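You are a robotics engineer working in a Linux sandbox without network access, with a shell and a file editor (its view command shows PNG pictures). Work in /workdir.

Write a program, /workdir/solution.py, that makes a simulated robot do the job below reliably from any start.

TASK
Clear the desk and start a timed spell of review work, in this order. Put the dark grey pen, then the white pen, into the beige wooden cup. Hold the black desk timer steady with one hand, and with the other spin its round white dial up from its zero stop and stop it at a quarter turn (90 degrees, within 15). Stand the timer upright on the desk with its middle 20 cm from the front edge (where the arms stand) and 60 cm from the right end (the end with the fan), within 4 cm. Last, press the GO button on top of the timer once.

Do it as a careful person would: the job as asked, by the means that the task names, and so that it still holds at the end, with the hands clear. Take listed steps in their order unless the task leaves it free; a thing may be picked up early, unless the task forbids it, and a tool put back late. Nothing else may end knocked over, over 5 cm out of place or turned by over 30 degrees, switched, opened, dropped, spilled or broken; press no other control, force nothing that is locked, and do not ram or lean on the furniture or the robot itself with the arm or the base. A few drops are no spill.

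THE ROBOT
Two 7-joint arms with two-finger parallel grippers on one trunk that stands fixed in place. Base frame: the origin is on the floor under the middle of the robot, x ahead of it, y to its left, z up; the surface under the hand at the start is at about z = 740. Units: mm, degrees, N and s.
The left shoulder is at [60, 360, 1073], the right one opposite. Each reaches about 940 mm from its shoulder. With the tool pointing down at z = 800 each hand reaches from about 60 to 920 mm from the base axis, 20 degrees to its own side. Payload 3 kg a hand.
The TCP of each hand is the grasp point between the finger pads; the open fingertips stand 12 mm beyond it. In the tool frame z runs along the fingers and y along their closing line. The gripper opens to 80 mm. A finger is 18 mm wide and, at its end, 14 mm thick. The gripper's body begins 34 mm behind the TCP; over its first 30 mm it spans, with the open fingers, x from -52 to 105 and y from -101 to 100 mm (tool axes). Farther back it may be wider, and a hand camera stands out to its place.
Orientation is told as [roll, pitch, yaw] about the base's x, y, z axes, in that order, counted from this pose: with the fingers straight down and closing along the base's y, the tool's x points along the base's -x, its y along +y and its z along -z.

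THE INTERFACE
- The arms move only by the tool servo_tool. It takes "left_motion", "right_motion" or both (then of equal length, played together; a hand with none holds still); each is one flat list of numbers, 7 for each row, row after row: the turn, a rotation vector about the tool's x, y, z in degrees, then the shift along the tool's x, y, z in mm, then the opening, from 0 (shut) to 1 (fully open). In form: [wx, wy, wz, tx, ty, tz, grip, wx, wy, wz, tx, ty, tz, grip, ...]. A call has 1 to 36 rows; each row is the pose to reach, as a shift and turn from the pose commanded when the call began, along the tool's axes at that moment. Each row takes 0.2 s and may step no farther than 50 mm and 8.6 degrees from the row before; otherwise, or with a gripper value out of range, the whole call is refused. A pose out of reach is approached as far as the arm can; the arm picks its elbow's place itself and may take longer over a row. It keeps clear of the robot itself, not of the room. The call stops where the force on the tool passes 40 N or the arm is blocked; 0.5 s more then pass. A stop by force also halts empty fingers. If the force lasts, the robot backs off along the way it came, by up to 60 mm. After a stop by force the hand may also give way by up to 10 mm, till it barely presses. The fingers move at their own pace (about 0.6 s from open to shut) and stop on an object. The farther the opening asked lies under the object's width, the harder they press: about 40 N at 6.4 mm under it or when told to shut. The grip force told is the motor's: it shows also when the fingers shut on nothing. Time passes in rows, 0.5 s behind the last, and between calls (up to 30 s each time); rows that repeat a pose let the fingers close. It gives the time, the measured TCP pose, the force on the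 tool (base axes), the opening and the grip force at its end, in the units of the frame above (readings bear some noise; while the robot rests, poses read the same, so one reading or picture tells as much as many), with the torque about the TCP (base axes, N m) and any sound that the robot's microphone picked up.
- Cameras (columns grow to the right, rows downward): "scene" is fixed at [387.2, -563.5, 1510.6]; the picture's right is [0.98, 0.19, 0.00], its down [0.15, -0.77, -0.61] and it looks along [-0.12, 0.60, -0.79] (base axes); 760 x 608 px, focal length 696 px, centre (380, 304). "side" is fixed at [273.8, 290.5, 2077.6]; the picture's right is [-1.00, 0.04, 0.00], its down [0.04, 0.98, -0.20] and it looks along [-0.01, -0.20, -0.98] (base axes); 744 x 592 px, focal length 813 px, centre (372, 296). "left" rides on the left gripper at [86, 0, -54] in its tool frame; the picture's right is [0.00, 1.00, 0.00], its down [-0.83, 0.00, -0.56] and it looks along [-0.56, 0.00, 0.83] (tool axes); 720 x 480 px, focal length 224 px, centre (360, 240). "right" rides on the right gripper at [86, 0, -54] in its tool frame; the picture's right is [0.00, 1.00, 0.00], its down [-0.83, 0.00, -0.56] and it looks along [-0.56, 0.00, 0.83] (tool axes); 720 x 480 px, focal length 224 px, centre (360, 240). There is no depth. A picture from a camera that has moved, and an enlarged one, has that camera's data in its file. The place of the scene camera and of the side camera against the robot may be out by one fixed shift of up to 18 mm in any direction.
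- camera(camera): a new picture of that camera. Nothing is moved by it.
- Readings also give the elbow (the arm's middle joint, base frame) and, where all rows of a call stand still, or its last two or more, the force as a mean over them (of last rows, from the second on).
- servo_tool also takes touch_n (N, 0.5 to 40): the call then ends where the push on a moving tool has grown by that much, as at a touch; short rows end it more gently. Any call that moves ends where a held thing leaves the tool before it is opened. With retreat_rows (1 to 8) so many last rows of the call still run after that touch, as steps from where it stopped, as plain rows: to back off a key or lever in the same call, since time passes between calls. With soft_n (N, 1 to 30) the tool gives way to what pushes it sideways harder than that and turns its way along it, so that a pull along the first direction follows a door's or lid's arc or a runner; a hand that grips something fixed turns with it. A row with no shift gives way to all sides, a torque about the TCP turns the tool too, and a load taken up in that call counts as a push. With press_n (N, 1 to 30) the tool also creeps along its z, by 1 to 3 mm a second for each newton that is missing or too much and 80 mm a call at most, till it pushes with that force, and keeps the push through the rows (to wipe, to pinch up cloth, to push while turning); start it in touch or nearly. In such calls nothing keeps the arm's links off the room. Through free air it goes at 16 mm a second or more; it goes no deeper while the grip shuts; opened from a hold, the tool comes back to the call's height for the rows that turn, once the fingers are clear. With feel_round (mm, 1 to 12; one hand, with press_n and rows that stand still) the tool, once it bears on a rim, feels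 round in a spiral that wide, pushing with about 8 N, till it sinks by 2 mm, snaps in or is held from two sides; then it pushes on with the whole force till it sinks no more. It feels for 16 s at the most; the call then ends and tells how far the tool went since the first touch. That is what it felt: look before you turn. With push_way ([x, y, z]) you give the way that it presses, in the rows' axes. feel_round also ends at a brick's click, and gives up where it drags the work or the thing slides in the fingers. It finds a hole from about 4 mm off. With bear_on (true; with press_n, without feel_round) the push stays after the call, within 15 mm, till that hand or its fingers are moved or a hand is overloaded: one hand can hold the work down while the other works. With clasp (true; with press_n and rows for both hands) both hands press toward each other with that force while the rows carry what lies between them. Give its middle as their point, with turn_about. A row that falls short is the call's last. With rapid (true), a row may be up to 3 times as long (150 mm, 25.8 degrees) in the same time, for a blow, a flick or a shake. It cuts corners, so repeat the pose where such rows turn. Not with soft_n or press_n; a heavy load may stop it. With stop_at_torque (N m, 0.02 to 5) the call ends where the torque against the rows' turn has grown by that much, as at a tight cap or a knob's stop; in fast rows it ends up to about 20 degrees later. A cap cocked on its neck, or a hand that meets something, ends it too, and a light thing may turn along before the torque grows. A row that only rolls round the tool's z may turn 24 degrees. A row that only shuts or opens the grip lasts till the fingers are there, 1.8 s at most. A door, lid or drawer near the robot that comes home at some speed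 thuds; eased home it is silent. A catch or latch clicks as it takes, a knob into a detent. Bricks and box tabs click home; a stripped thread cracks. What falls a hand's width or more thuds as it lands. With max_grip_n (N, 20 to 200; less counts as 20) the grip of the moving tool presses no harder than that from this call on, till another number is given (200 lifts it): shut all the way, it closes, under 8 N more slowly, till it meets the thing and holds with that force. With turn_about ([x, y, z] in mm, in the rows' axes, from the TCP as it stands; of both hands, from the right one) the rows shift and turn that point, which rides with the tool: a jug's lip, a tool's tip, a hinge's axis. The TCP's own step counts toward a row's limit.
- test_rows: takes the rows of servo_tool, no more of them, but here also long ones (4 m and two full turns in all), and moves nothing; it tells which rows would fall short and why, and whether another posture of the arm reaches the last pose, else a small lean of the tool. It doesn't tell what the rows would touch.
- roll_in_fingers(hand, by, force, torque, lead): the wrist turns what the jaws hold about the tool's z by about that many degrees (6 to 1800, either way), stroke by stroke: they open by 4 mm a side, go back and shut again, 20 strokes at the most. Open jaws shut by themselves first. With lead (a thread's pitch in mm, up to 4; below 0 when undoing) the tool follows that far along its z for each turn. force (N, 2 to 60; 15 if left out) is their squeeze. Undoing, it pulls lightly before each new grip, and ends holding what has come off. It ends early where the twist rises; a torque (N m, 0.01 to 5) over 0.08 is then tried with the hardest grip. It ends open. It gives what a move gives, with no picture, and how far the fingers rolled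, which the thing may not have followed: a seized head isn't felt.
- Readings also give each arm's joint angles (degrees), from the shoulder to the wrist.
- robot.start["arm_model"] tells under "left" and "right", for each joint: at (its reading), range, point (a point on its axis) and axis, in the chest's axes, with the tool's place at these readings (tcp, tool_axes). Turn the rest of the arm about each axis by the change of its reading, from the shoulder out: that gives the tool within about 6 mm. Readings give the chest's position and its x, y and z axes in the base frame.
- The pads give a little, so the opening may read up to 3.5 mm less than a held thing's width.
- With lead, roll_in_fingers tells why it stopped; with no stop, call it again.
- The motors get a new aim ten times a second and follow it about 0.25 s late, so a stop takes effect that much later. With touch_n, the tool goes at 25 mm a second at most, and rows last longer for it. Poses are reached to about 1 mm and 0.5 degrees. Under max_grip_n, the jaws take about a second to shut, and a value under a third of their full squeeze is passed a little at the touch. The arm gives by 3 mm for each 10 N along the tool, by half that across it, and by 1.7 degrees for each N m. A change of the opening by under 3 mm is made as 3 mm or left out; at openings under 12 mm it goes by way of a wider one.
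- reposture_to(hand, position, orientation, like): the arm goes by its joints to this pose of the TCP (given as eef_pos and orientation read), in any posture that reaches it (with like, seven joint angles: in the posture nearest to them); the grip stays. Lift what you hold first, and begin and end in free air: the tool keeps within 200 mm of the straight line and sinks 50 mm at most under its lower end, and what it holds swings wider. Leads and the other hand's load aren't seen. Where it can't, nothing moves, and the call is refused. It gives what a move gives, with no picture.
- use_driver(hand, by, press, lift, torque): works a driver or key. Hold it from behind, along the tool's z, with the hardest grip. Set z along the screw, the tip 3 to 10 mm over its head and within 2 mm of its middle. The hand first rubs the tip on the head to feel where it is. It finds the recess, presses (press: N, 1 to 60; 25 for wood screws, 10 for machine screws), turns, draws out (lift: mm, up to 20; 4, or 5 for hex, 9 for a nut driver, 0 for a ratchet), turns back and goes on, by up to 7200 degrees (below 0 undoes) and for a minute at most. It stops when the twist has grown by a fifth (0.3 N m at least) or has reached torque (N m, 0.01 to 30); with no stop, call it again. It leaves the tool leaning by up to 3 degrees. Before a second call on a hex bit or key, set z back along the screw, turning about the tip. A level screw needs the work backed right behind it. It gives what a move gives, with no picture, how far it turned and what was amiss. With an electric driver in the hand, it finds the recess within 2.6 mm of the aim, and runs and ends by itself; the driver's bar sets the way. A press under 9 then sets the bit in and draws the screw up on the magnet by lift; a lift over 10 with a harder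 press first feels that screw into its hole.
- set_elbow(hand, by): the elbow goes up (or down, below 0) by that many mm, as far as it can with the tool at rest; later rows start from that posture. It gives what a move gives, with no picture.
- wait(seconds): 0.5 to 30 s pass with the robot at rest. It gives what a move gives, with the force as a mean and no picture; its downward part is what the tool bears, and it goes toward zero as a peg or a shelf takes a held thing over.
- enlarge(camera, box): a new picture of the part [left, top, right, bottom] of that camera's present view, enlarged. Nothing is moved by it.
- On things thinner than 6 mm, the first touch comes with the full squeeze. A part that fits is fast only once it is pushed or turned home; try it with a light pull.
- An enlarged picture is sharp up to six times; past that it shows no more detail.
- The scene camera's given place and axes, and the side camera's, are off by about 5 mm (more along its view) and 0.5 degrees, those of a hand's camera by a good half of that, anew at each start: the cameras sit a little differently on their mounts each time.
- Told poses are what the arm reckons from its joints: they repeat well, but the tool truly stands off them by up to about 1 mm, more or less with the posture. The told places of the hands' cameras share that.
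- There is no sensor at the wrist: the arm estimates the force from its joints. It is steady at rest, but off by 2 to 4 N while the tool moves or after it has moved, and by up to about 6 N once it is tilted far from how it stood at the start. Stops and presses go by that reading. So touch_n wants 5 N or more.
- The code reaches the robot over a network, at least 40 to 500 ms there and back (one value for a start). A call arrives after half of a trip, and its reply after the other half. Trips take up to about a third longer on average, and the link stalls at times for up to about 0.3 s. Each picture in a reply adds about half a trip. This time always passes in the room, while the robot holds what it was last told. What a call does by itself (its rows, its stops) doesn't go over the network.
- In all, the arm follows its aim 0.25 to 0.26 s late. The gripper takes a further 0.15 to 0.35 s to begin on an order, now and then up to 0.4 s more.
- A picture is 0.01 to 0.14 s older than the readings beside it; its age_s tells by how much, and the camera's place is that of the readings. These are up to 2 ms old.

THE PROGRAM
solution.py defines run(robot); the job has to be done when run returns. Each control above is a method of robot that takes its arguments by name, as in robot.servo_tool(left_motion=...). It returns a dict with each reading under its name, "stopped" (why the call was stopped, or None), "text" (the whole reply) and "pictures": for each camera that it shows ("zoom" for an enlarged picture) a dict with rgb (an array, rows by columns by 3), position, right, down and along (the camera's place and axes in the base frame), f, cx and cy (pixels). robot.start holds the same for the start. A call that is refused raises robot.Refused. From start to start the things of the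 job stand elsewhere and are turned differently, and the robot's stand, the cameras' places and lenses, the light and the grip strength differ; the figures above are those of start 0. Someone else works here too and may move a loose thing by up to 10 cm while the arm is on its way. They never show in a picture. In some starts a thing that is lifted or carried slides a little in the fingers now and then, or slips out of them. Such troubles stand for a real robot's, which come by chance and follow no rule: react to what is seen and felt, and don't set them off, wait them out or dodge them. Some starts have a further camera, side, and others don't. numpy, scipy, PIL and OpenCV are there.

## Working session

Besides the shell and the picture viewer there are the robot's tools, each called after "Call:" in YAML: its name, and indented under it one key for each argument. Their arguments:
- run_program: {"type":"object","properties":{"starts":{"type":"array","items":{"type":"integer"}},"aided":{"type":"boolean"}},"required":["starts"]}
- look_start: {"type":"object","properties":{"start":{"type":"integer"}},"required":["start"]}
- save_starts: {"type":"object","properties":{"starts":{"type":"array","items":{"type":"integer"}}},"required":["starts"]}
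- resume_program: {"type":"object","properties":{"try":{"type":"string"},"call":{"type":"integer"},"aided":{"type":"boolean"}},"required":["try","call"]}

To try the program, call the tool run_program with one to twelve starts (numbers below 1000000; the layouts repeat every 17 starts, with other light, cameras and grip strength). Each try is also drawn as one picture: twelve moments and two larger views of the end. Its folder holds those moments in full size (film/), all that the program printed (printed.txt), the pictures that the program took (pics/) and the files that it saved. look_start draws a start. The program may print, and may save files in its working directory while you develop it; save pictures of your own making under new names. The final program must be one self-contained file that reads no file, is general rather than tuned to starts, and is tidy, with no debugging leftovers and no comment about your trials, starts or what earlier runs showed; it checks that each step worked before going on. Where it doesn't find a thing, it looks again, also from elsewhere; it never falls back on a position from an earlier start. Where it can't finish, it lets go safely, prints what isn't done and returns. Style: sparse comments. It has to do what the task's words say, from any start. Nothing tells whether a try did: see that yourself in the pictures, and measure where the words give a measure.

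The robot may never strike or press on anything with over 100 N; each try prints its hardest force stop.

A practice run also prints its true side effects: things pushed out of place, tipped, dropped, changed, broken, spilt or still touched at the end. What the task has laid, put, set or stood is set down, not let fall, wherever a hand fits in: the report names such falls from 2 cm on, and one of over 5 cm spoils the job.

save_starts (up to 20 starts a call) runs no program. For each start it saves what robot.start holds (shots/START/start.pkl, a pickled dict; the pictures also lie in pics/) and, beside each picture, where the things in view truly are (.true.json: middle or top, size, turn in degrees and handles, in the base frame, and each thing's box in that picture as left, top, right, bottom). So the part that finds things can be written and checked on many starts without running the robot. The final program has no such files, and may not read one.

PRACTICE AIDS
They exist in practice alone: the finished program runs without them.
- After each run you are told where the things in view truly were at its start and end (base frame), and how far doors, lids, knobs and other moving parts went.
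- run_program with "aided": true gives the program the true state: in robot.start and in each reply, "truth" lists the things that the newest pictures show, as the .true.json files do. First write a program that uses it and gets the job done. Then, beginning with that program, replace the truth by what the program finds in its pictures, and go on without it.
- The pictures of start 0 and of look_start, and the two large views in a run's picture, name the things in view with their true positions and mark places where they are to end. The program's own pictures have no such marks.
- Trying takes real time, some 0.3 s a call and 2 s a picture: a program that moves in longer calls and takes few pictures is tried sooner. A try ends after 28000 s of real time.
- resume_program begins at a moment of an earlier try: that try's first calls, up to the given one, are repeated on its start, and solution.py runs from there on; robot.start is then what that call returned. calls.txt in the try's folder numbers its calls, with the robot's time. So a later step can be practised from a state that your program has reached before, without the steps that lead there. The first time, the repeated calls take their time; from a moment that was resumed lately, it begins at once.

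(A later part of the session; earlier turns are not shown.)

```bash
cd /workdir; cat dev/c_vision.py
```

```text
# ---------------------------------------------------------------- sight

class View:
    """A picture from a hand's camera, scaled so that the desk is 1, with NaN where that hand hides the room."""

    def __init__(self, picture, arm):
        self.tool = arm.tool
        self.place = picture['position'] + self.tool[:3, :3] @ arm.camera_error
        self.axes = np.column_stack([picture['right'], picture['down'], picture['along']])
        self.f, self.centre = picture['f'], np.array([picture['cx'], picture['cy']]) - 0.5
        self.rgb = (picture['rgb'] / arm.white).astype(np.float32)
        self.light = self.rgb.mean(2)
        self.tone = np.log(self.light + 0.1)
        self.whole = self.tone.copy()
        self.warmth = (self.rgb[..., 0] - self.rgb[..., 2]) / (self.light + 0.15)
        boxes = hand_boxes(arm.gap)
        for parts in (boxes[[0, 2]], boxes[[1, 3]], [[[-21, 21], [-102, 102], [-60, -34]]]):
            self.hide(apply(self.tool, np.vstack([box_skin(box, 1e3) for box in parts])), 2)

    def project(self, points):
        local = (points - self.place) @ self.axes
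        return self.centre + self.f * local[..., :2] / np.maximum(local[..., 2:], 1)

    def hide(self, points, margin):
        mask = np.zeros(self.light.shape, np.uint8)
        cv2.fillConvexPoly(mask, cv2.convexHull(np.clip(self.project(points), -3e4, 3e4).round().astype(np.int32)), 1)
        mask = cv2.dilate(mask, np.ones((2 * margin + 1,) * 2, np.uint8)) > 0
        self.light[mask] = self.tone[mask] = self.warmth[mask] = np.nan

    def sample(self, channel, points):
        spots = self.project(points).astype(np.float32).reshape(-1, points.shape[-2], 2)
        return cv2.remap(getattr(self, channel), spots, None, cv2.INTER_LINEAR, borderValue=np.nan).reshape(points.shape[:-1])

    def steps(self, channel, outline, poses, width):
        """For each pose of a thing, by how much the picture's inside exceeds its outside along the outline."""
        points, normals = outline
        width = np.maximum(width, 1.2 / self.f * (apply(poses[len(poses) // 2], points) - self.place) @ self.axes[:, 2:])
        inner, outer = (self.sample(channel, (points + way * width * normals) @ poses[:, :3, :3].transpose(0, 2, 1)
                                    + poses[:, None, :3, 3]) for way in (-1, 1))
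        return inner - outer


def first(items):
    return items[0]


def mean_seen(values, axis=-1, least=1):
    seen = np.isfinite(values)
    return np.where(seen, values, 0).sum(axis) / np.maximum(seen.sum(axis), least)


def polygon_outline(corners, eye, count):
    """Evenly spaced points on an open polygon as seen from the eye, and their normals to its left."""
    arc = np.concatenate([[0], np.cumsum(np.linalg.norm(np.diff(unit(corners - eye), axis=0), axis=1) + 1e-9)])
    marks = np.linspace(0, arc[-1], count + 1)
    points = np.column_stack([np.interp(marks, arc, column) for column in corners.T])
    middles = (points[1:] + points[:-1]) / 2
    return middles, unit(np.cross(np.diff(points, axis=0), middles - eye))


def convex(cloud):
    def outline(eye):
        local = (cloud - eye) @ frame(cloud.mean(0) - eye, [0.3, 0.5, 0.8])
        hull = cv2.convexHull(np.float32(local[:, :2] / np.maximum(local[:, 2:], 1)), returnPoints=False)[:, 0]
        return polygon_outline(cloud[[*hull, hull[0]]], eye, 100)
    return outline


def moves(reach, count):
    """A grid of small motions within these limits: turns about x, y, z, then shifts along them."""
    grid = np.stack(np.meshgrid(*[np.linspace(-r, r, count if r else 1) for r in reach], indexing='ij'), -1).reshape(-1, 6)
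    poses = np.tile(np.eye(4), (len(grid), 1, 1))
    poses[:, :3, :3], poses[:, :3, 3] = Rot.from_rotvec(grid[:, :3], degrees=True).as_matrix(), grid[:, 3:]
    return poses


def fit(views, channel, outline, worth, T, reach, pivot=np.eye(4), count=7, widest=9):
    """Moves a thing, coarse to fine, till its outline lies on edges; returns the edges' mean worth and the pose."""
    reach = np.array(reach, float)
    while True:
        poses = T @ pivot @ moves(reach, count) @ np.linalg.inv(pivot)
        width = 1.6 * reach[3:].max() / (count - 1)
        steps = np.hstack([view.steps(channel, outline(apply(np.linalg.inv(T), view.place)), poses, min(width, widest))
                           for view in views])
        scores = mean_seen(worth(steps), least=0.3 * steps.shape[1])
        T = poses[np.argmax(scores)]
        if width < 0.25:
            return scores.max(), T
        reach *= 2.8 / (count - 1)


PAD = np.array([[8.7, 41, 9.8], [8.7, 50, 9.8], [8.7, 50.2, -5.4], [8.7, 49, -5.4], [-8.7, 49, -5.4], [-8.7, 41, -5.4]])


def camera_error(view):
    """By how much the camera is off its told place, from where it sees the black pads of the open fingers."""
    def outline(eye):
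        sides = polygon_outline(PAD, eye, 50), polygon_outline(PAD[::-1] * [1, -1, 1], eye, 50)
        return np.concatenate(sides, 1)
    score, T = fit([view], 'whole', outline, lambda step: np.tanh(-step), view.tool, [0, 0, 0, 9, 9, 9], count=11)
    return score, -difference(view.tool, T)[1]


class Desk:
    def __init__(self, front, end):
        self.front, self.end = front, end
        self.goal = np.array([front + GOAL_FROM_FRONT, end + GOAL_FROM_END, DESK])

    def grid(self, step, height, depth=400):
        xs, ys = self.front + np.arange(step, depth, step), np.arange(self.end + step, 800, step)
        return np.stack(np.broadcast_arrays(xs[:, None], ys, DESK + height), -1)


def find_edge(views, start, out, along):
    """Distance from a place on the desk to the first long straight edge in the direction `out`."""
    distances = np.arange(0, 520, 1.)
    profiles = []
    for slant in np.radians(np.arange(-3, 3.1, 0.5)):
        points = start + distances[:, None, None] * out + along[:, None] * (np.cross(UP, out) + slant * out)
        steps = [ndimage.gaussian_filter1d(view.sample('light', points), 2, axis=0, order=1) for view in views]
        profiles.append(np.max([np.median(np.nan_to_num(np.abs(step)), 1) for step in steps], 0))
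    strength = np.max(profiles, 0)
    rise = np.argmax(strength > 0.012)
    return distances[rise + np.argmax(strength[rise:rise + 10])] if rise else None


def find_desk(views):
    """The x of the desk's front edge and the y of its right end."""
    inside = np.array([560., 0., DESK])
    front = find_edge(views, inside, np.array([-1., 0., 0.]), np.arange(-450, 451, 6.))
    if front is not None:
        end = find_edge(views, inside - [front - 110, 380, 0], np.array([0., -1., 0.]), np.arange(-100, 101, 3.))
        if end is not None:
            return Desk(inside[0] - front, -380 - end)


def peaks(scores, places, count, apart_cells):
    scores = np.nan_to_num(scores, nan=-9)
    tops = np.argwhere(scores == ndimage.maximum_filter(scores, 2 * apart_cells + 1))
    return [places[tuple(top)] for top in sorted(tops, key=lambda top: -scores[tuple(top)])[:count]]


def footprints(views, desk, channel, sign, size):
    """Likely places of a thing that is high in this channel (or low, with sign -1), from its foot to some way up."""
    layers = [np.fmin.reduce([sign * view.sample(channel, desk.grid(5, z)) for view in views]) for z in (8, 22, 36)]
    blob = np.minimum.reduce(layers)
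    blob = np.where(np.isfinite(blob), blob, np.nanmedian(blob))
    return peaks(ndimage.gaussian_filter(blob, size / 20), desk.grid(5, 0), 5, 8)


def rounded_box(box, radius):
    ball = unit(box_skin([[-1, 1]] * 3, 0.6)) * radius
    corners = box_skin(box + [radius, -radius], 1e3)
    return np.vstack([corner + ball[(ball * (corner - box.mean(1)) >= 0).all(1)] for corner in corners])


TIMER_OUTLINE = convex(rounded_box(TIMER_BOX, TIMER_ROUNDING))
CUP_OUTLINE = convex(np.vstack([ring(CUP_RADIUS, z, 48) for z in (1, CUP_HEIGHT - 1)]))
DIAL_FACE = DIAL + np.vstack([ring(r, 0, 12) for r in (15, 20)])[:, [0, 2, 1]]


def fit_timer(views, T, reach, **options):
    return fit(views, 'light', TIMER_OUTLINE, lambda step: np.tanh(-2 * step), T, reach, **options)


def fit_cup(views, place, reach):
    score, T = fit(views, 'warmth', CUP_OUTLINE, lambda step: np.tanh(5 * step), shift(place), [0, 0, 0, reach, reach, 0])
    return score, T[:3, 3]


def dial_seen(views, T):
    """Above 0 where the timer's face is seen to bear the dial, below 0 where it is seen not to."""
    total = 0
    for view in views:
        facing = unit(apply(np.linalg.inv(T), view.place) - DIAL) @ [0, -1, 0]
        total += max(0, facing - 0.08) * mean_seen(np.minimum(view.sample('light', apply(T, DIAL_FACE)), 0.7) - 0.4)
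    return total


def find_timer(views, desk):
    rests = [(np.eye(4), 1), (shift(0, 41, 22.5) @ spin('x', 90), 1), (shift(41, 0, 62.5) @ spin('y', -90), 1)]
    found = []
    for place in footprints(views, desk, 'light', -1, 60):
        for rest, _ in rests:
            for yaw in (0, 60, 120):
                found.append(fit_timer(views, standing(place, yaw) @ rest, [0, 0, 30, 24, 24, 0], pivot=np.linalg.inv(rest)))
    score, T = max(found, key=lambda found: found[0])
    if dial_seen(views, T @ spin('z', 180)) > dial_seen(views, T):
        T = T @ spin('z', 180)
    return score, T, sorted(found, key=lambda found: -found[0])


def find_cup(views, desk):
    return sorted((fit_cup(views, place, 20) for place in footprints(views, desk, 'warmth', 1, 60)), key=lambda found: -found[0])


def pen_outline(pen, count=60):
    """The pen's frame: origin in its middle, x toward the clicker. Points on the two sides come in mirrored order."""
    profile = np.array([[0, .06, 0], [11, .56, 0], [25.5, 1, 0], [pen.length - 9.5, 1, .3], [pen.length - 7.5, .6, .6],
                        [pen.length - 1.2, .6, .2], [pen.length, 0, .4]])
    places, (radii, bulges) = profile[:, 0] - pen.length / 2, profile[:, 1:].T * pen.width / 2

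    def outline(eye):
        axis = np.outer(places + bulges * np.abs(places - eye[0]) / np.hypot(*eye[1:]), [1, 0, 0])
        side = np.outer(radii, unit(np.cross([1, 0, 0], eye)))
        return np.concatenate([polygon_outline(axis - side, eye, count), polygon_outline((axis + side)[::-1], eye, count)], 1)
    return outline


def fit_lying_pen(view, pen, T, reach, turns=(0, 180)):
    def worth(step):
        worths = np.tanh((-2 if pen.dark else 7) * step)
        cone = np.r_[:5, -5:0]
        worths[:, cone] = np.abs(worths[:, cone])
        return worths
    return max((fit([view], 'tone', pen_outline(pen), worth, standing(T[:3, 3], bearing(T[:3, 0]) + turn, pen.width / 2),
                    reach, count=15, widest=2) for turn in turns), key=first)


def fit_held_pen(view, pen, grip, lifted):
    """Tool pose in the frame of a gripped pen. Once lifted, it turns about the pads more readily than it slides."""
    slope = np.abs(ndimage.gaussian_filter(np.log(view.rgb + 0.1), (1, 0.7, 0), order=(0, 1, 0))).max(2)
    view.crest = slope / (ndimage.maximum_filter1d(slope, 7) + 0.01)

    def agreement(poses, near, low=-np.inf, high=np.inf):
        scores = []
        for girth in (0.88, 0.94, 1, 1.06):
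            points = pen_outline(pen._replace(width=pen.width * girth), 140)(apply(np.linalg.inv(near), view.place))[0]
            points = points[(points[:, 0] > low) & (points[:, 0] < high)]
            crests = view.sample('crest', points @ poses[:, :3, :3].transpose(0, 2, 1) + poses[:, None, :3, 3])
            scores.append(mean_seen(crests * crests[:, ::-1], least=len(points)))
        return np.max(scores, 0)

    if lifted:
        slides, turns = [a.ravel() for a in np.meshgrid(np.arange(-24, 25, 2), np.arange(-50, 51))]
        costs = 0.06 * (slides != 0) + 0.05 * ((turns != 0) | (slides != 0)) + 0.002 * np.abs(slides) + 0.001 * np.abs(turns)
    else:
        slides = np.arange(-20, 20.1, 0.5)
        turns, costs = 0 * slides, 0.004 * np.abs(slides)
    pads = apply(grip, [0, 0, 4]) * [1, 0, 0]
    options = np.array([shift(pads) @ spin('y', turn) @ shift([slide, 0, 0] - pads) for slide, turn in zip(slides, turns)])
    best = T = view.tool @ np.linalg.inv(grip)
    for reach in (1, 0.3):
        poses = best @ moves([0, 0, 3.5 * reach, 0, 4.5 * reach, 0], 31)
        aligned = poses[agreement(poses, best).argmax()]
        T = aligned @ np.linalg.inv(best) @ T
        parts = {}, {'high': 24 - pen.length / 2}, {'low': pen.length / 2 - 13}
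        scores = np.mean([agreement(T @ options, aligned, **part) for part in parts], 0)
        k = np.argmax(scores - costs)
        best = T @ options[k]
    return scores[k], np.linalg.inv(best) @ view.tool, slides[k], turns[k]


def streaks(views, desk):
    """Middles and directions of the pen-sized streaks that stand out most from a smooth desk."""
    step = 2.5
    grid = desk.grid(step, 5)
    cells = np.stack(np.mgrid[-42:43, -42:43], -1) * step
    yaws = np.arange(0, 180, 6)
    scores = np.zeros((len(yaws), *grid.shape[:2]), np.float32)
    for view in views:
        light = view.sample('light', grid)
        light[:3] = light[:, :3] = np.nan
        slopes = np.nan_to_num([ndimage.gaussian_filter(light, 1, order=order, truncate=2) for order in ((1, 0), (0, 1))])
        for score, along in zip(scores, heading(yaws)[:, :2]):
            across = np.float32([-along[1], along[0]])
            lengthwise, sideways = np.abs(cells @ along), np.abs(cells @ across)
            distance = np.hypot(np.maximum(lengthwise - 60, 0), sideways)
            thread, band, around = (kernel / kernel.sum() for kernel in (
                np.maximum(0, step - sideways) * (lengthwise < 52), (sideways < 9) & (lengthwise < 4), (distance > 20) & (distance < 42)))
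            inside = cv2.filter2D(np.abs(cv2.filter2D(np.tensordot(across, slopes, 1), -1, thread)), -1, band)
            np.maximum(score, inside / (cv2.filter2D(np.hypot(*slopes), -1, around) + 0.006), out=score)
    found = np.concatenate([scores.max(0)[..., None], grid, heading(yaws[scores.argmax(0)])], -1)
    return [(best[0], best[1:4], best[4:]) for best in peaks(scores.max(0), found, 6, 10)]


def fit_held_timer(view, grip):
    """Tool pose in the frame of the held timer."""
    T = view.tool @ np.linalg.inv(grip)
    found = [fit_timer([view], T, reach, pivot=shift(grip[:3, 3])) for reach in ([0, 6, 0, 6, 3, 6], [0, 24, 0, 24, 0, 24])]
    score, T = fit_timer([view], max(found, key=first)[1], [1.5, 3, 1.5, 3, 3, 3], pivot=shift(grip[:3, 3]), count=4)
    return score, np.linalg.inv(T) @ view.tool


def fit_dial(views, T, reach):
    """How well the dial's disc is seen, and the timer's pose that suits it."""
    disc = convex(np.vstack([DIAL + ring(DIAL_RADIUS, y, 48)[:, [0, 2, 1]] for y in (0, 3)]))
    return fit(views, 'light', disc, lambda step: np.tanh(3 * step), T, [0, 0, 0, *reach], count=9)


def dial_angle(views, T):
    """Where the dial's orange mark stands, in degrees clockwise from the top; None if it is not seen."""
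    angles = np.arange(-30, 330, 0.5)
    spokes = DIAL + heading(angles)[:, None, [1, 2, 0]] * np.linspace(16.5, 22.5, 7)[:, None]
    orange = np.max([mean_seen(view.sample('warmth', apply(T, spokes))) for view in views], 0)
    orange = ndimage.gaussian_filter1d(orange - np.median(orange), 4, mode='wrap')
    return angles[np.argmax(orange)], orange.max(), orange[np.abs(wrap(angles - angles[np.argmax(orange)])) > 15].max()


def fit_pen_in_cup(view, pen, cup):
    """How well this pen is seen in the cup from above, and its ends from the middle of the cup's foot."""
    spots = np.vstack([np.zeros(3), ring(8, 0, 6), ring(15, 0, 12), ring(22, 0, 36)])
    feet, crossings = np.repeat(spots, len(spots), 0) + CUP_FLOOR * UP, np.tile(spots, (len(spots), 1)) + CUP_HEIGHT * UP
    axes = unit(crossings - feet)
    points = feet[:, None] + axes[:, None] * np.linspace(60, pen.length - 12, 24)[:, None]
    across = unit(np.cross(axes[:, None], cup + points - view.place) + 1e-9) * pen.width

    def likeness(by):
        light, warmth = (view.sample(channel, cup + points + by * across) for channel in ('light', 'warmth'))
        return np.nan_to_num(np.clip((0.35 - warmth) / 0.2, 0, 1) * np.clip((0.55 - light if pen.dark else light - 0.4) / 0.15, 0, 1))

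    inside = np.minimum(likeness(-0.2), likeness(0.2))
    scores = (inside * (1 - np.minimum(likeness(-0.8), likeness(0.8)))).mean(1) + 0.2 * inside.mean(1)
    k = np.argmax(scores)
    return scores[k], feet[k] + np.outer([0, pen.length], axes[k])
```

```bash
cd /workdir; sed -n 1,420p dev/d_job.py
```

```text
# ---------------------------------------------------------------- the job

def pen_grip(centre, along, pen, end, lean):
    """Tool pose that pinches a lying pen near its top end, fingertips on the desk; `along` points to its other end."""
    s, c = np.sin(np.radians(lean)), np.cos(np.radians(lean))
    place = centre - along * (pen.length / 2 - end)
    return pose([*place[:2], DESK + 12 * c + 9 * s + 0.6], frame(along * s - UP * c, along))


def timer_grip(at, lean, camera_side):
    """Tool pose, in the timer's frame, that holds it from above and beside the dial."""
    return pose([at, 0, 60], frame([-np.sin(np.radians(lean)), 0, -np.cos(np.radians(lean))], [-camera_side, 0, 0]))


def knob_grip(roll, away=0):
    """Tool pose, in the timer's frame, on the knob; rolls from 0 to 90 keep it off the holding hand."""
    return pose([DIAL[0], KNOB_FRONT - 1 - away, DIAL[2]], frame([0, 1, 0], [0, 0, -1])) @ spin('z', roll + 5)


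def camera_pose(place, target, yaw):
    """Tool pose that puts the hand's camera at this place, with the target in the free part of its picture."""
    return pose(place, frame(np.subtract(target, place), heading(yaw) + 0.01 * UP)) @ spin('y', 14) @ shift(-CAMERA)


def standing(place, yaw, height=0):
    return shift(place[0], place[1], DESK + height) @ spin('z', yaw)


def carry_path(A, B, height, long_way):
    """Poses of the timer from A to B, upright and at a height over the desk in between."""
    turn = wrap(bearing(B[:3, 0]) - bearing(A[:3, 0]))
    if long_way:
        turn -= np.copysign(360, turn)
    way = [standing(A[:2, 3] + part * (B[:2, 3] - A[:2, 3]), bearing(A[:3, 0]) + part * turn, height)
           for part in np.linspace(0, 1, 13)]
    return [A, between(A, way[0], 0.5), *way, between(way[-1], B, 0.5), B]


def merit(room, ease):
    """Worth of a plan by its clearance and its ease; minus infinity where either is too small."""
    return min(room, 25) + min(ease, 25) if room >= 6 and ease >= 6 else -np.inf


class Job:
    def __init__(self, robot):
        self.robot = robot
        self.readings = dict(robot.start)
        self.arms = [Arm(robot, side, self.readings) for side in ('left', 'right')]
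        self.desk = self.cup = self.timer = None
        self.clutter = np.zeros((0, 3))
        self.lying, self.in_cup = {}, {}
        self.dial_set = self.started = False
        self.tried = Counter()

    def other(self, arm):
        return self.arms[1 - self.arms.index(arm)]

    def park_pose(self, arm):
        return pose([340, 720 * arm.sign, DESK + 400], HAND_DOWN)

    def obstacles(self, *without):
        found = [self.clutter]
        if self.timer is not None and 'timer' not in without:
            found.append(apply(self.timer, TIMER_SKIN))
        if self.cup is not None and 'cup' not in without:
            found.append(self.cup + CUP_SKIN)
            found += [self.cup + segment(*ends) for ends in self.in_cup.values()]
        return np.vstack(found)

    def body(self, arm):
        balls = arm.links(arm.joints)[0][:, None] + 68 * unit(box_skin([[-1, 1]] * 3, 1.5))
        return np.vstack([apply(arm.tool, hand_skin(arm.gap, 20)), *balls])

    def travel(self, arm, goal, posture=None, load=(), without=(), mm=40):
        """Swings the arm to a pose, over whatever stands in the way."""
        if posture is None:
            postures, ease = arm.chain.track([[goal]])
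            if ease[0] < 0:
                raise Failed('that place is out of reach')
            posture = postures[0, 0]
        postures = np.linspace(arm.joints, posture, 25)
        path = arm.chain.forward(postures)[0]
        path[0], path[-1] = arm.tool, goal
        obstacles = np.vstack([self.obstacles(*without), self.body(self.other(arm))])
        rooms = [arm.room([T], [q], obstacles, arm.opening, load) for T, q in ((path[0], postures[0]), (goal, posture))]
        for floor in DESK + np.arange(0, 420, 40):
            raised = [shift(0, 0, max(0, floor - T[2, 3])) @ T for T in path]
            lifted = np.array([arm.chain.inverse(np.array(raised), postures, 6)[0]])[0]
            if arm.room(raised, lifted, obstacles, arm.opening, load) >= min(25, min(rooms) - 3):
                break
        else:
            raise Failed('there is no clear way')
        stopped = arm.follow([*raised, goal], mm=mm)
        if stopped not in (None, 'the arm fell short'):
            raise Failed(f'the {arm.side} arm was stopped: {stopped}')
        if stopped:
            self.reposture(arm, goal, posture)
        elif goal[2, 3] > DESK + 330 and np.linalg.norm(arm.elbow(arm.joints) - arm.elbow(posture)) > 200:
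            with suppress(self.robot.Refused):
                self.reposture(arm, goal, posture)

    def reposture(self, arm, goal, posture):
        """Where the rows lead the arm into a dead end, it goes by its joints, high over the desk."""
        arm.rise(max(0, DESK + 330 - arm.tool[2, 3]))
        high = shift(0, 0, max(0, DESK + 330 - goal[2, 3])) @ goal
        angles = Rot.from_matrix(high[:3, :3] @ HAND_DOWN).as_euler('xyz', degrees=True)
        self.readings.update(self.robot.reposture_to(hand=arm.side, position=high[:3, 3].tolist(),
                                                     orientation=angles.tolist(), like=posture.tolist()))
        arm.go(goal)

    def park(self, arm):
        if apart(arm.tool, self.park_pose(arm))[0] > 20:
            self.travel(arm, self.park_pose(arm), mm=48)

    # ------------------------------------------------------------ pens

    def plan_pen(self, pen):
        """Best way to take the pen so that it can go into the cup: the arm, the grip's figures and a posture."""
        centre, along = self.lying[pen]
        obstacles = self.obstacles()
        options = [(way * along, end, lean) for way in (1, -1) for end in (24, 32) for lean in (40, 30, 18, 5)]
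        paths = np.array([[shift(0, 0, z) @ pen_grip(centre, way, pen, end, lean) for z in (70, 35, 0)]
                          for way, end, lean in options])
        plans = []
        for arm in self.arms:
            for (way, end, lean), path, q, ease in zip(options, paths, *arm.chain.track(paths)):
                if ease >= 6:
                    score = merit(arm.room(path, q, obstacles, 28), ease) - abs(lean - 30) / 3 - end / 3
                    score += arm.sign * (centre[1] + self.cup[1]) / 50 - 12 * self.tried[pen, arm.side, way[0] > 0]
                    plans.append((score, arm, (way, end, lean), path[-1], q[0]))
        best = (-np.inf,)
        for score, arm, option, grip, q in sorted(plans, key=lambda plan: -plan[0]):
            if score + 55 > best[0]:
                ends = apply(np.linalg.inv(grip), centre + np.outer([1, -1], option[0]) * pen.length / 2)
                score += min(55, self.plan_insertion(arm, ends)[0])
                if score > best[0]:
                    best = score, arm, option, q
        return best[1:] or None

    def plan_insertion(self, arm, ends):
        """Best way into the cup for a pen whose low and top end lie so in the hand: score, path and first posture."""
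        axis = unit(ends[0] - ends[1])
        lowest = np.clip(CUP_HEIGHT + 27 - ends[0] @ axis, CUP_FLOOR + 4, CUP_FLOOR + 16)
        others = np.vstack([np.zeros((0, 3)), *[segment(*other, 3) for other in self.in_cup.values()]])
        offsets = np.vstack([np.zeros(3), ring(11, 0, 8)])
        slacks, paths = [], []
        for azimuth in range(0, 360, 20):
            for tilt in (8, 16):
                down = -heading(azimuth) * np.sin(np.radians(tilt)) - UP * np.cos(np.radians(tilt))
                turn = frame(down, heading(azimuth)) @ frame(axis, UP).T
                heights = np.linspace(155, lowest, 37)
                ways = offsets[:, None] + 50 * UP + np.outer(heights - 50, down / down[2])
                rooms = [min(CUP_INNER - 5 - np.linalg.norm(way[heights < CUP_HEIGHT, :2], axis=1).max(),
                             nearest(way, others) - 9) for way in ways]
                slacks.append(min(max(rooms), 8))
                paths.append([pose(self.cup + tip - turn @ ends[0], turn) for tip in ways[np.argmax(rooms), [0, 13, 24, 36]]])
        obstacles = np.vstack([self.obstacles('cup'), self.cup + others])
        bonuses = 2. * np.array(slacks)
        if not self.in_cup:
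            # The pen will lean away from the hand, so either hand should be able to come the same way next.
            bonuses += np.minimum(self.other(arm).chain.track(np.array(paths)[:, -1:])[1] - 25, 0) / 2
        best = -np.inf, None, None
        for bonus, path, q, ease in zip(bonuses, paths, *arm.chain.track(paths)):
            if merit(25, ease) + bonus > best[0]:
                room = min(arm.room(path, q, obstacles, 26), 2 * arm.room(path[-1:], q[-1:], self.cup + CUP_SKIN, 26))
                if merit(room, ease) + bonus > best[0]:
                    best = merit(room, ease) + bonus, path, q[0]
        return best

    def take_pen(self, pen):
        """Picks the pen up; returns the arm and where the pen's low and top end lie in its hand."""
        plan = self.plan_pen(pen)
        if plan is None:
            raise Failed('the pen cannot be taken where it lies')
        arm, (along, end, lean), posture = plan
        self.tried[pen, arm.side, along[0] > 0] += 1
        self.park(self.other(arm))
        arm.opening = 28
        centre = self.lying[pen][0]
        self.travel(arm, shift(0, 0, 70) @ pen_grip(centre, along, pen, end, lean), posture)
        for height in (25, 10):
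            centre, along = self.check_pen(arm, pen, centre, along)
            grip = pen_grip(centre, along, pen, end, lean)
            if height > 10:
                arm.go(shift(0, 0, height) @ grip)
        arm.follow([shift(0, 0, 15) @ grip, shift(0, 0, 5) @ grip], mm=5, touch_n=5)
        if arm.tool[2, 3] < grip[2, 3] + 7:
            arm.follow([shift(0, 0, -2.5) @ grip], mm=1.5, touch_n=5)
        if arm.tool[2, 3] > grip[2, 3] + 4:
            raise Failed('the hand met something above the pen')
        arm.rise(0.7)
        arm.grip(0)
        if not arm.holds(pen.width - 1):
            raise Failed('the fingers missed the pen')
        meant = apply(np.linalg.inv(arm.tool), centre + np.outer([1, -1], along) * pen.length / 2)
        ends = self.held_pen(arm, pen, meant)
        if np.linalg.norm(ends - meant, axis=1).max() > 12:
            raise Failed('the pen was caught in the wrong place')
        arm.load = pen, ends
        arm.go(shift(0, 0, 100) @ arm.tool, mm=25)
        return arm

    def pen_shifted(self, arm):
        pen, was = arm.load
        if not arm.holds(pen.width - 1):
            raise Slipped('the pen is no longer in the fingers')
        arm.load = pen, self.held_pen(arm, pen, was)
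        return np.linalg.norm(arm.load[1][0] - was[0]) > 3

    def insert_pen(self, arm):
        """One try at lowering the held pen to the cup's floor; tells whether it stands there."""
        self.pen_shifted(arm)
        ends = arm.load[1]
        _, path, posture = self.plan_insertion(arm, ends)
        if path is None:
            raise Failed('there is no way into the cup')
        self.travel(arm, path[0], posture, np.column_stack([ends.min(0) - 5, ends.max(0) + 5]), mm=30)
        if self.pen_shifted(arm):
            return False
        meant = self.cup
        for stage in (1, 2, 3):
            goal = shift(self.cup - meant) @ path[stage]
            arm.follow([goal], mm=5, touch_n=5)
            if apart(arm.tool, goal)[0] > (12 if stage == 3 else 4) or stage == 1 and self.pen_shifted(arm):
                break
            if not self.check_cup(arm):
                break
        else:
            return True
        arm.go(shift(self.cup - meant) @ path[0], mm=20)
        self.survey()
        return False

    def put_in_cup(self, pen):
        self.survey()
        if pen in self.lying:
            arm = self.take_pen(pen)
            if not any(self.insert_pen(arm) for _ in range(5)):
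                raise Failed('the pen does not go in')
            arm.grip(26)
            arm.load = None
            arm.go(arm.tool @ shift(0, 0, -45), mm=15)
            arm.rise(90)
        self.look_into_cup(pen)
        return pen in self.in_cup

    # ------------------------------------------------------------ timer

    def plan_stations(self, turner, obstacles):
        """Poses of the timer, tipped back just over the desk, at which this hand can turn the dial; best first."""
        goal = self.desk.goal
        stations = [standing(goal + [x, y, 0], 90 + turner.sign * (90 + swing), 26) @ spin('x', -40)
                    for x in (-100, -50, 0) for y in (-200, -100, 0, 100, 200, 300) for swing in (-40, -20, 0, 20, 40, 60)
                    if np.hypot(x, y) > 80]
        grips = [knob_grip(90, 70), knob_grip(45, 70), knob_grip(0, 70), *[knob_grip(roll) for roll in (0, 22, 45, 68, 90)]]
        paths = np.array([[station @ grip for grip in grips] for station in stations])
        postures, eases = turner.chain.track(paths)
        plans = []
        for station, path, q, ease in zip(stations, paths, postures, eases):
            if ease >= 10:
                score = merit(turner.room(path, q, obstacles, 40), ease) - np.linalg.norm(station[:2, 3] - goal[:2]) / 40
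                if score > -np.inf:
                    plans.append((score, station, q[0]))
        return sorted(plans, key=lambda plan: -plan[0])

    def plan_carry(self, arm, grip, start, ends, obstacles, posture=None):
        """Best way to carry the timer to one of these poses: score, the timer's path and the postures."""
        options = [(end, height, long_way) for end in range(len(ends)) for height in (20, 170) for long_way in (False, True)]
        routes = [carry_path(start, ends[end], height, long_way) for end, height, long_way in options]
        postures, eases = arm.chain.track(np.array(routes) @ grip, posture)
        best = -np.inf, None, None, None
        for (end, height, long_way), route, q, ease in zip(options, routes, postures, eases):
            cost = height / 6 + 4 * long_way + end / 4
            if merit(25, ease) - cost > best[0]:
                rooms = [box_distance(np.array([TIMER_BOX, DIAL_BOX]), apply(np.linalg.inv(T), obstacles)) for T in route]
                room = min(min(rooms[3:]) + 5, rooms[0] + 15, arm.room(np.array(route) @ grip, q, obstacles, 60))
                if merit(room, ease) - cost > best[0]:
                    best = merit(room, ease) - cost, end, route, q
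        return best

    def rest_poses(self, yaw):
        return [standing(self.desk.goal + by, yaw + turn) for by in (np.zeros(3), *ring(18, 0, 4)) for turn in (0, 30, -30, 70, -70)]

    def plan_timer(self):
        obstacles = self.obstacles('timer')
        best = (-np.inf,)
        for holder in self.arms:
            stations = self.plan_stations(self.other(holder), obstacles)[:24]
            for at, lean, camera_side in [(*hold, side) for hold in ((35, 20), (41, 0)) for side in (1, -1)] if stations else ():
                grip = timer_grip(at, lean, camera_side)
                path = [shift(0, 0, z) @ self.timer @ grip for z in (90, 45, 0)]
                postures, ease = holder.chain.track([path])
                score = merit(holder.room(path, postures[0], obstacles, 76), ease[0]) + lean / 5 + 2 * camera_side
                if score == -np.inf:
                    continue
                there, k, route, q = self.plan_carry(holder, grip, self.timer, [s[1] for s in stations], obstacles, postures[0, -1])
                if route is None:
                    continue
                rests = self.rest_poses(bearing(route[-1][:3, 0]))[:5]
                score += there + stations[k][0] + max(0, self.plan_carry(holder, grip, route[-1], rests, obstacles, q[-1])[0])
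                if score > best[0]:
                    best = score, holder, grip, postures[0, 0], stations[k][1:]
        return best[1:] or None

    def timer_shifted(self, arm):
        """Sees anew how the timer sits in the hand."""
        if not arm.holds(TIMER_SIZE[1]):
            raise Slipped('the timer is no longer in the fingers')
        was = arm.load[1]
        arm.load = 'timer', self.held_timer(arm, was)
        self.timer = arm.tool @ np.linalg.inv(arm.load[1])
        return max(apart(was, arm.load[1])) > 3

    def carry(self, arm, ends):
        """Takes the held timer to the best of these poses, or to above it if it is on the desk."""
        grip = arm.load[1]
        route = self.plan_carry(arm, grip, arm.tool @ np.linalg.inv(grip), ends, self.obstacles('timer'), arm.joints)[2]
        if route is None:
            raise Failed('there is no way to carry the timer')
        end = shift(0, 0, max(0, DESK + 20 - route[-1][2, 3])) @ route[-1]
        arm.go(*[T @ grip for T in (*route[1:-2], end)], mm=20, degrees=5)
        for _ in range(3):
            if not self.timer_shifted(arm):
                break
            arm.go(end @ arm.load[1], mm=10, degrees=3)

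    def take_timer(self, arm, grip, posture):
        self.park(self.other(arm))
        arm.opening = 76
        self.travel(arm, shift(0, 0, 90) @ self.timer @ grip, posture)
        self.check_timer(arm)
        arm.go(shift(0, 0, 42) @ self.timer @ grip, mm=20)
        self.check_timer(arm)
        arm.go(shift(0, 0, 38) @ self.timer @ grip, self.timer @ grip, mm=5, touch_n=5)
        self.check_timer(arm)
        if apart(arm.tool, self.timer @ grip)[0] > 7:
            raise Failed('the timer is not between the fingers as it should be')
        arm.grip(TIMER_SIZE[1] - 6)
        if not arm.holds(TIMER_SIZE[1]):
            raise Failed('the fingers missed the timer')
        arm.load = 'timer', grip
        self.timer_shifted(arm)

    def set_down_timer(self, arm):
        for _ in range(3):
            arm.follow([shift(0, 0, DESK - 6 - self.timer[2, 3]) @ arm.tool], mm=4, touch_n=6)
            self.timer_shifted(arm)
            if apply(self.timer, TIMER_SKIN)[:, 2].min() < DESK + 4:
                break
        arm.grip(76)
        arm.load = None
        arm.rise(90)

    def turn_dial(self, holder, turner, posture):
        turner.opening = 40
        self.travel(turner, self.timer @ knob_grip(90, 130), posture)
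        for _ in range(4):
            timer, angle = self.read_dial(holder, turner)
            if abs(angle - DIAL_GOAL) < 5:
                break
            turn = np.clip(DIAL_GOAL - angle, -90, 92)
            first = 0 if turn > 0 else -turn
            turner.go(timer @ knob_grip(first, 70), timer @ knob_grip(first, 30))
            turner.go(timer @ knob_grip(first), mm=5, touch_n=6)
            turner.grip(2 * KNOB_RADIUS - 4)
            if not turner.holds(2 * KNOB_RADIUS):
                raise Failed('the fingers missed the knob')
            turner.go(turner.tool @ spin('z', turn), degrees=4)
            turner.grip(40)
            turner.go(turner.tool @ shift(0, 0, -70), mm=20)
        else:
            raise Failed('the dial does not come to its mark')
        self.dial_set = True
        turner.go(turner.tool @ shift(0, 0, -60))
        self.park(turner)

    def set_timer(self):
        plan = self.plan_timer()
        if plan is None:
            raise Failed('the timer cannot be taken where it stands')
        holder, grip, posture, (station, turner_posture) = plan
        self.take_timer(holder, grip, posture)
        if not self.dial_set:
            self.carry(holder, [station])
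            if apart(grip, holder.load[1])[0] < 8:
                self.turn_dial(holder, self.other(holder), turner_posture)
        self.carry(holder, self.rest_poses(bearing(station[:3, 0])))
        self.set_down_timer(holder)

    def best_pose(self, paths, gap, *without):
        """Of these short paths, the one that suits either arm best: the arm, the path and its first posture."""
        obstacles = self.obstacles(*without)
        plans = [(merit(arm.room(path, q, obstacles, gap), ease) - np.abs(q[0] - arm.joints).max() / 30, arm, path, q[0])
                 for arm in self.arms for path, q, ease in zip(paths, *arm.chain.track(paths)) if ease >= 6]
        best = max(plans, key=lambda plan: plan[0], default=(-np.inf,))
        if best[0] == -np.inf:
            raise Failed('neither hand gets there')
        return best[1:]

    def visit(self, paths, gap, *without):
        arm, path, posture = self.best_pose(np.array(paths), gap, *without)
        self.park(self.other(arm))
        arm.opening = gap
        self.travel(arm, path[0], posture)
        return arm, path

    def look_at_dial(self):
        arm, _ = self.visit([[self.timer @ camera_pose(DIAL + [0, -110, 120], DIAL, yaw)] for yaw in range(0, 360, 45)], 80)
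        self.check_timer(arm)
        self.dial_set = abs(self.standing_dial(arm) - DIAL_GOAL) < 10

    def press_go(self):
        arm, path = self.visit([[shift(0, 0, z) @ self.timer @ pose(BUTTON + 12 * UP, frame(-UP, heading(yaw))) for z in (60, 0)]
                                for yaw in (0, 30, 150, 180, 210, 330, 60, 120, 240, 300)], 0, 'timer')
        grip = np.linalg.inv(self.timer) @ path[-1]
        self.check_timer(arm)
        arm.go(shift(0, 0, 14) @ self.timer @ grip, mm=20)
        self.check_timer(arm)
        arm.follow([shift(0, 0, 10) @ self.timer @ grip, shift(0, 0, -8) @ self.timer @ grip], mm=2, touch_n=10)
        self.started = 'click' in str(self.readings.get('heard'))
```

```bash
cd /workdir; sed -n 420,470p dev/d_job.py; cat dev/z_truth.py; cat dev/vt.py dev/rv.sh dev/build.sh; cat mont.py; cat lg.sh; ls runs
```

```text
        self.started = 'click' in str(self.readings.get('heard'))
        arm.rise(100)

    def in_place(self):
        return self.timer[2, 2] > 0.98 and np.linalg.norm((self.timer[:3, 3] - self.desk.goal)[:2]) < 27

    def tend_timer(self):
        """Does what the timer needs next; tells whether nothing was left to do."""
        self.survey()
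        if self.timer[2, 2] < 0.98:
            raise Failed('the timer lies')
        if not (self.dial_set and self.in_place()):
            self.set_timer()
        elif not self.started:
            self.look_at_dial()
            if self.dial_set:
                self.press_go()
        else:
            return True
        return False

    def let_go(self):
        for arm in sorted(self.arms, key=lambda arm: arm.load is not None):
            if arm.load and arm.load[0] == 'timer' and arm.holds(TIMER_SIZE[1]):
                self.set_down_timer(arm)
            arm.load = None
            arm.grip(max(arm.opening, min(80, arm.gap + 20)))
            if arm.tool[2, 2] > -0.3:
                arm.follow([arm.tool @ shift(0, 0, -70)], mm=20)
            arm.rise(max(0, DESK + 220 - arm.tool[2, 3]))

    def attempt(self, tries, step, *arguments):
        for _ in range(tries):
            try:
                if step(*arguments):
                    return True
            except (Failed, self.robot.Refused) as trouble:
                self.note(step.__name__, trouble)
                self.let_go()
        return False


def run(robot):
    job = Job(robot)
    print(job.attempt(4, job.put_in_cup, GREY_PEN), job.attempt(4, job.put_in_cup, WHITE_PEN), job.attempt(7, job.tend_timer))
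import pickle, time
np.set_printoptions(precision=1, suppress=True, linewidth=160)
KNOWN = {}; COUNT = [0]
def snap(job, arm, name, box=None, extra=None):
    o = job.robot.camera(camera=arm.side) if box is None else job.robot.enlarge(camera=arm.side, box=box)
    d = dict(o['pictures'][arm.side if box is None else 'zoom'])
    for t in o.get('truth', []):
        KNOWN[t['name'] + (str(int(t['size'][0])) if t['name'] == 'pen' else '')] = t
    d.update(truth=dict(KNOWN), tool=arm.tool, gap=arm.gap, side=arm.side, extra=extra, other=job.other(arm).tool)
    COUNT[0] += 1
    pickle.dump(d, open('p%02d_%s.pkl' % (COUNT[0], name.replace(' ', '_')), 'wb'))
def true_timer():
    t = KNOWN['desk timer']; c = np.array(t['centre'])
    z = -unit(KNOWN['timer start button']['axis']); y = unit(KNOWN['timer dial']['axis'])
    R = frame(z, np.cross(y, z)); return pose(c - z * 41.7, R)
def true_pen(pen):
    t = KNOWN['pen%d' % pen.length]; return np.array(t['centre']), heading(t['yaw'])
def incl(pen):
    t = KNOWN['pen%d' % pen.length]; return np.degrees(np.arcsin(np.clip((t['foot_top_z'][1] - t['foot_top_z'][0] - 8) / (pen.length - 3), 0, 1)))
def true_ends(pen, cup):
    t = KNOWN['pen%d' % pen.length]; c = np.array(t['centre']); s = np.sin(np.radians(incl(pen)))
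    out = unit((c - cup) * [1, 1, 0] + 1e-3); h = heading(t['yaw']); h = h * np.sign(h @ out)
    d = h * np.sqrt(1 - s * s) + UP * s
    return c - cup + np.outer([-1, 1], d) * pen.length / 2
def refresh(job):
    job.timer = true_timer(); job.cup = np.array([*KNOWN['wooden pen cup']['centre'][:2], DESK])
    job.lying = {p: true_pen(p) for p in (GREY_PEN, WHITE_PEN) if p not in job.in_cup and 'pen%d' % p.length in KNOWN}
LOG = open('log.txt', 'w')
def log(job, *a): print(job.readings['clock'], *a, file=LOG, flush=True)
def note(job, *a):
    print(job.readings['clock'], *a); log(job, 'TROUBLE', *a, [x.tool[:3, 3] for x in job.arms], [x.gap for x in job.arms])
def survey(job):
    for arm in sorted(job.arms, key=lambda arm: arm.sign * arm.tool[1, 3]):
        if arm.load is None: arm.opening = 80
        job.travel(arm, pose([370, -40 + 310 * arm.sign, 1130], HAND_DOWN), mm=48)
    for arm in job.arms: snap(job, arm, 'survey')
    refresh(job)
    if any(a.load for a in job.arms): job.lying = {}
    job.lying = {p: v for p, v in job.lying.items() if incl(p) < 30}
    top = np.array(KNOWN['desk front strip']['top'])
    job.desk = namedtuple('D', 'goal')(top + [70, -300, 0])
    log(job, 'survey timer', job.timer[:3, 3], 'up', job.timer[:3, 2], 'front', -job.timer[:3, 1], 'dial', KNOWN['timer dial']['now'], 'cup', job.cup, [v[0] for v in job.lying.values()])
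def check_pen(job, arm, pen, centre, along):
    snap(job, arm, 'penhover', extra=(pen.length, centre, along)); c, a = true_pen(pen)
    if np.linalg.norm(c - centre) > 15: raise Failed('pen moved %s' % (c - centre))
    return c, a * np.sign(a @ along)
def held_pen(job, arm, pen, was):
    snap(job, arm, 'heldpen', extra=(pen.length, was)); t = KNOWN['pen%d' % pen.length]
    c = apply(np.linalg.inv(arm.tool), t['centre']); grip = was[0] + (was[1] - was[0]) * (-was[0] @ (was[1] - was[0])) / pen.length ** 2
    r = np.linalg.norm(c - grip); r0 = np.linalg.norm(was.mean(0) - grip)
    d = unit((c - grip) * [1, 0, 1]) if np.linalg.norm(c - was.mean(0)) > 2.5 else unit(was[0] - was[1])
    ends = c * [1, 0, 1] + np.outer([1, -1], d) * pen.length / 2 if np.linalg.norm(c - was.mean(0)) > 2.5 else was
    log(job, 'heldpen', arm.side, c - was.mean(0), round(incl(pen)), round(np.degrees(np.arcsin(abs(arm.tool[2, :3] @ unit(was[0] - was[1]))))), arm.gap, arm.joints.round())
    return ends
def check_cup(job, arm):
    snap(job, arm, 'cupcheck', extra=job.cup); cup = np.array([*KNOWN['wooden pen cup']['centre'][:2], DESK])
    if np.linalg.norm(cup - job.cup) > 8: log(job, 'CUP MOVED', cup - job.cup, arm.tool[:3, 3]); print('cup moved'); return False
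    job.cup = cup; return True
def look_into_cup(job, pen):
    job.in_cup[pen] = np.array([[0, 0, 6.], [0, 0, 140]])
    arm, _ = job.visit([[camera_pose(job.cup + 270 * UP, job.cup, yaw)] for yaw in range(0, 360, 45)], 80)
    snap(job, arm, 'cuptop', [240, 80, 480, 240], extra=(pen.length, job.cup)); t = KNOWN['pen%d' % pen.length]
    if incl(pen) > 40: job.in_cup[pen] = true_ends(pen, job.cup); log(job, 'in cup', job.in_cup[pen].round().tolist(), t['foot_top_z'])
    else: del job.in_cup[pen]; log(job, 'NOT in cup')
def check_timer(job, arm):
    snap(job, arm, 'timerhover', extra=job.timer); old = job.timer; job.timer = true_timer()
    if apart(old, job.timer)[0] > 15: raise Failed('timer moved %s' % (job.timer[:3, 3] - old[:3, 3]))
def held_timer(job, arm, was):
    snap(job, arm, 'heldtimer', extra=was); g = np.linalg.inv(true_timer()) @ arm.tool
    log(job, 'heldtimer', arm.side, arm.tool[:3, 3], *difference(np.linalg.inv(was), np.linalg.inv(g)), arm.gap, arm.joints.round())
    return g if max(apart(was, g)) > 2.5 else was
def read_dial(job, holder, turner):
    for roll in (90, 0):
        turner.go(job.timer @ knob_grip(roll, 70)); snap(job, turner, 'dial', extra=job.timer)
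    log(job, 'dial', KNOWN['timer dial']['now'], difference(job.timer, true_timer()), turner.joints.round())
    return true_timer(), KNOWN['timer dial']['now']
def standing_dial(job, arm):
    snap(job, arm, 'standdial', [240, 80, 480, 240], extra=job.timer); return KNOWN['timer dial']['now']
for f in (survey, check_pen, check_cup, check_timer, read_dial, note, held_pen, held_timer, look_into_cup, standing_dial): setattr(Job, f.__name__, f)

_send = Arm.send
def send(arm, poses, **options):
    try: r = _send(arm, poses, **options)
    finally:
        r = arm.readings
        if r.get('stopped'): print(r['clock'], 'STOP', arm.side, arm.tool[:3, 3], r[arm.side + '_force'], options, r['stopped'][:70], arm.joints.round(), file=LOG, flush=True)
    return r
Arm.send = send

_rep = Job.reposture
def reposture(job, arm, goal, posture):
    log(job, 'REPOSTURE', arm.side, arm.tool[:3, 3], goal[:3, 3], arm.joints.round(), posture.round()); _rep(job, arm, goal, posture)
Job.reposture = reposture
# offline harness
import pickle, glob, sys, time, types, os
np.set_printoptions(precision=1, suppress=True, linewidth=170)
sys.path.insert(0, '/workdir'); from mont import mont
def load(p): return pickle.load(open(p, 'rb'))
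RUNS = sorted(r for r in glob.glob('/workdir/runs/*') if glob.glob(r + '/p*_survey.pkl'))
def files(run, name): return sorted(glob.glob(f'{run}/p*_{name}.pkl'))
CAL = {}
def fake(d, run=None):
    white, err = CAL.get((run, d['side']), (np.median(d['rgb'][130:250, 250:470].reshape(-1, 3), axis=0), np.zeros(3)))
    return View(d, types.SimpleNamespace(tool=d['tool'], gap=d['gap'], white=white, camera_error=err))
def calibrate(run):
    for f in files(run, 'survey')[:2]:
        d = load(f); CAL.pop((run, d['side']), None)
        CAL[run, d['side']] = np.median(d['rgb'][130:250, 250:470].reshape(-1, 3), axis=0), camera_error(fake(d))[1]
def true_timer(K):
    t = K['desk timer']; c = np.array(t['centre'])
    z = -unit(K['timer start button']['axis']); y = unit(K['timer dial']['axis'])
    return pose(c - z * 41.7, frame(z, np.cross(y, z)))
def draw(view, im, outline, T, col=(255, 0, 0), k=1, o=(0, 0)):
    p, n = outline(apply(np.linalg.inv(T), view.place))
    for u in (view.project(apply(T, p)) + 0.5 - o) * k:
        if abs(u).max() < 5000: cv2.circle(im, (int(u[0]), int(u[1])), 1, col, -1)
def true_pen(K,pen):
    t=K['pen%d'%pen.length]; return np.array(t['centre']),heading(t['yaw']),t['foot_top_z'][1]<755
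def pen_err(c,a,tc,ta): return np.array([(c-tc)@ta,(c-tc)@np.cross(UP,ta),(bearing(a)-bearing(ta)+90)%180-90])
#!/bin/sh
cd /workdir/dev; cat a_head.py b_arm.py c_vision.py d_job.py vt.py $1 > /tmp/rv_$$.py; shift; OMP_NUM_THREADS=1 OPENBLAS_NUM_THREADS=1 python3 /tmp/rv_$$.py "$@" 2>&1 | sed 's/array//g; s/np.float64//g; s/np.float32//g'
#!/bin/sh
# build.sh part... -> ../solution.py
cd /workdir/dev; : > ../solution.py
for p in "$@"; do cat $p >> ../solution.py; printf '\n\n' >> ../solution.py; done
import sys,pickle,numpy as np,cv2
def mont(ims,cols,path,scale=1.0):
    ims=[cv2.resize(i,None,fx=scale,fy=scale,interpolation=cv2.INTER_AREA) if scale!=1 else i for i in ims]
    h=max(i.shape[0] for i in ims);w=max(i.shape[1] for i in ims)
    rows=(len(ims)+cols-1)//cols
    o=np.zeros((rows*h,cols*w,3),np.uint8)
    for k,i in enumerate(ims):
        o[k//cols*h:k//cols*h+i.shape[0],k%cols*w:k%cols*w+i.shape[1]]=i
    cv2.imwrite(path,o[...,::-1])
if __name__=='__main__':
    cam=sys.argv[1]
    ims=[]
    for s in sys.argv[3:]:
        d=pickle.load(open(f'shots/{s}/start.pkl','rb'))
        im=d['pictures'][cam]['rgb'].copy()
        cv2.putText(im,s,(10,40),0,1.3,(255,0,0),3)
        ims.append(im)
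    mont(ims,3,sys.argv[2],0.7)
#!/bin/sh
# lg.sh run pattern
grep -v "STOP.*touch_n" $1/log.txt | grep -E "$2" | sed 's/array//g; s/  */ /g; s/\. / /g; s/\[ /[/g' | cut -c1-${3:-200}
002_start0
003_start0
004_start0
005_start0
005_start2
006_start0
007_start1
007_start2
007_start3
008_start0
008_start4
008_start5
009_start5
009_start6
009_start7
009_start8
010_start10
010_start11
010_start22
010_start25
010_start9
011_start9
013_start12
013_start13
013_start14
013_start15
013_start16
013_start23
```

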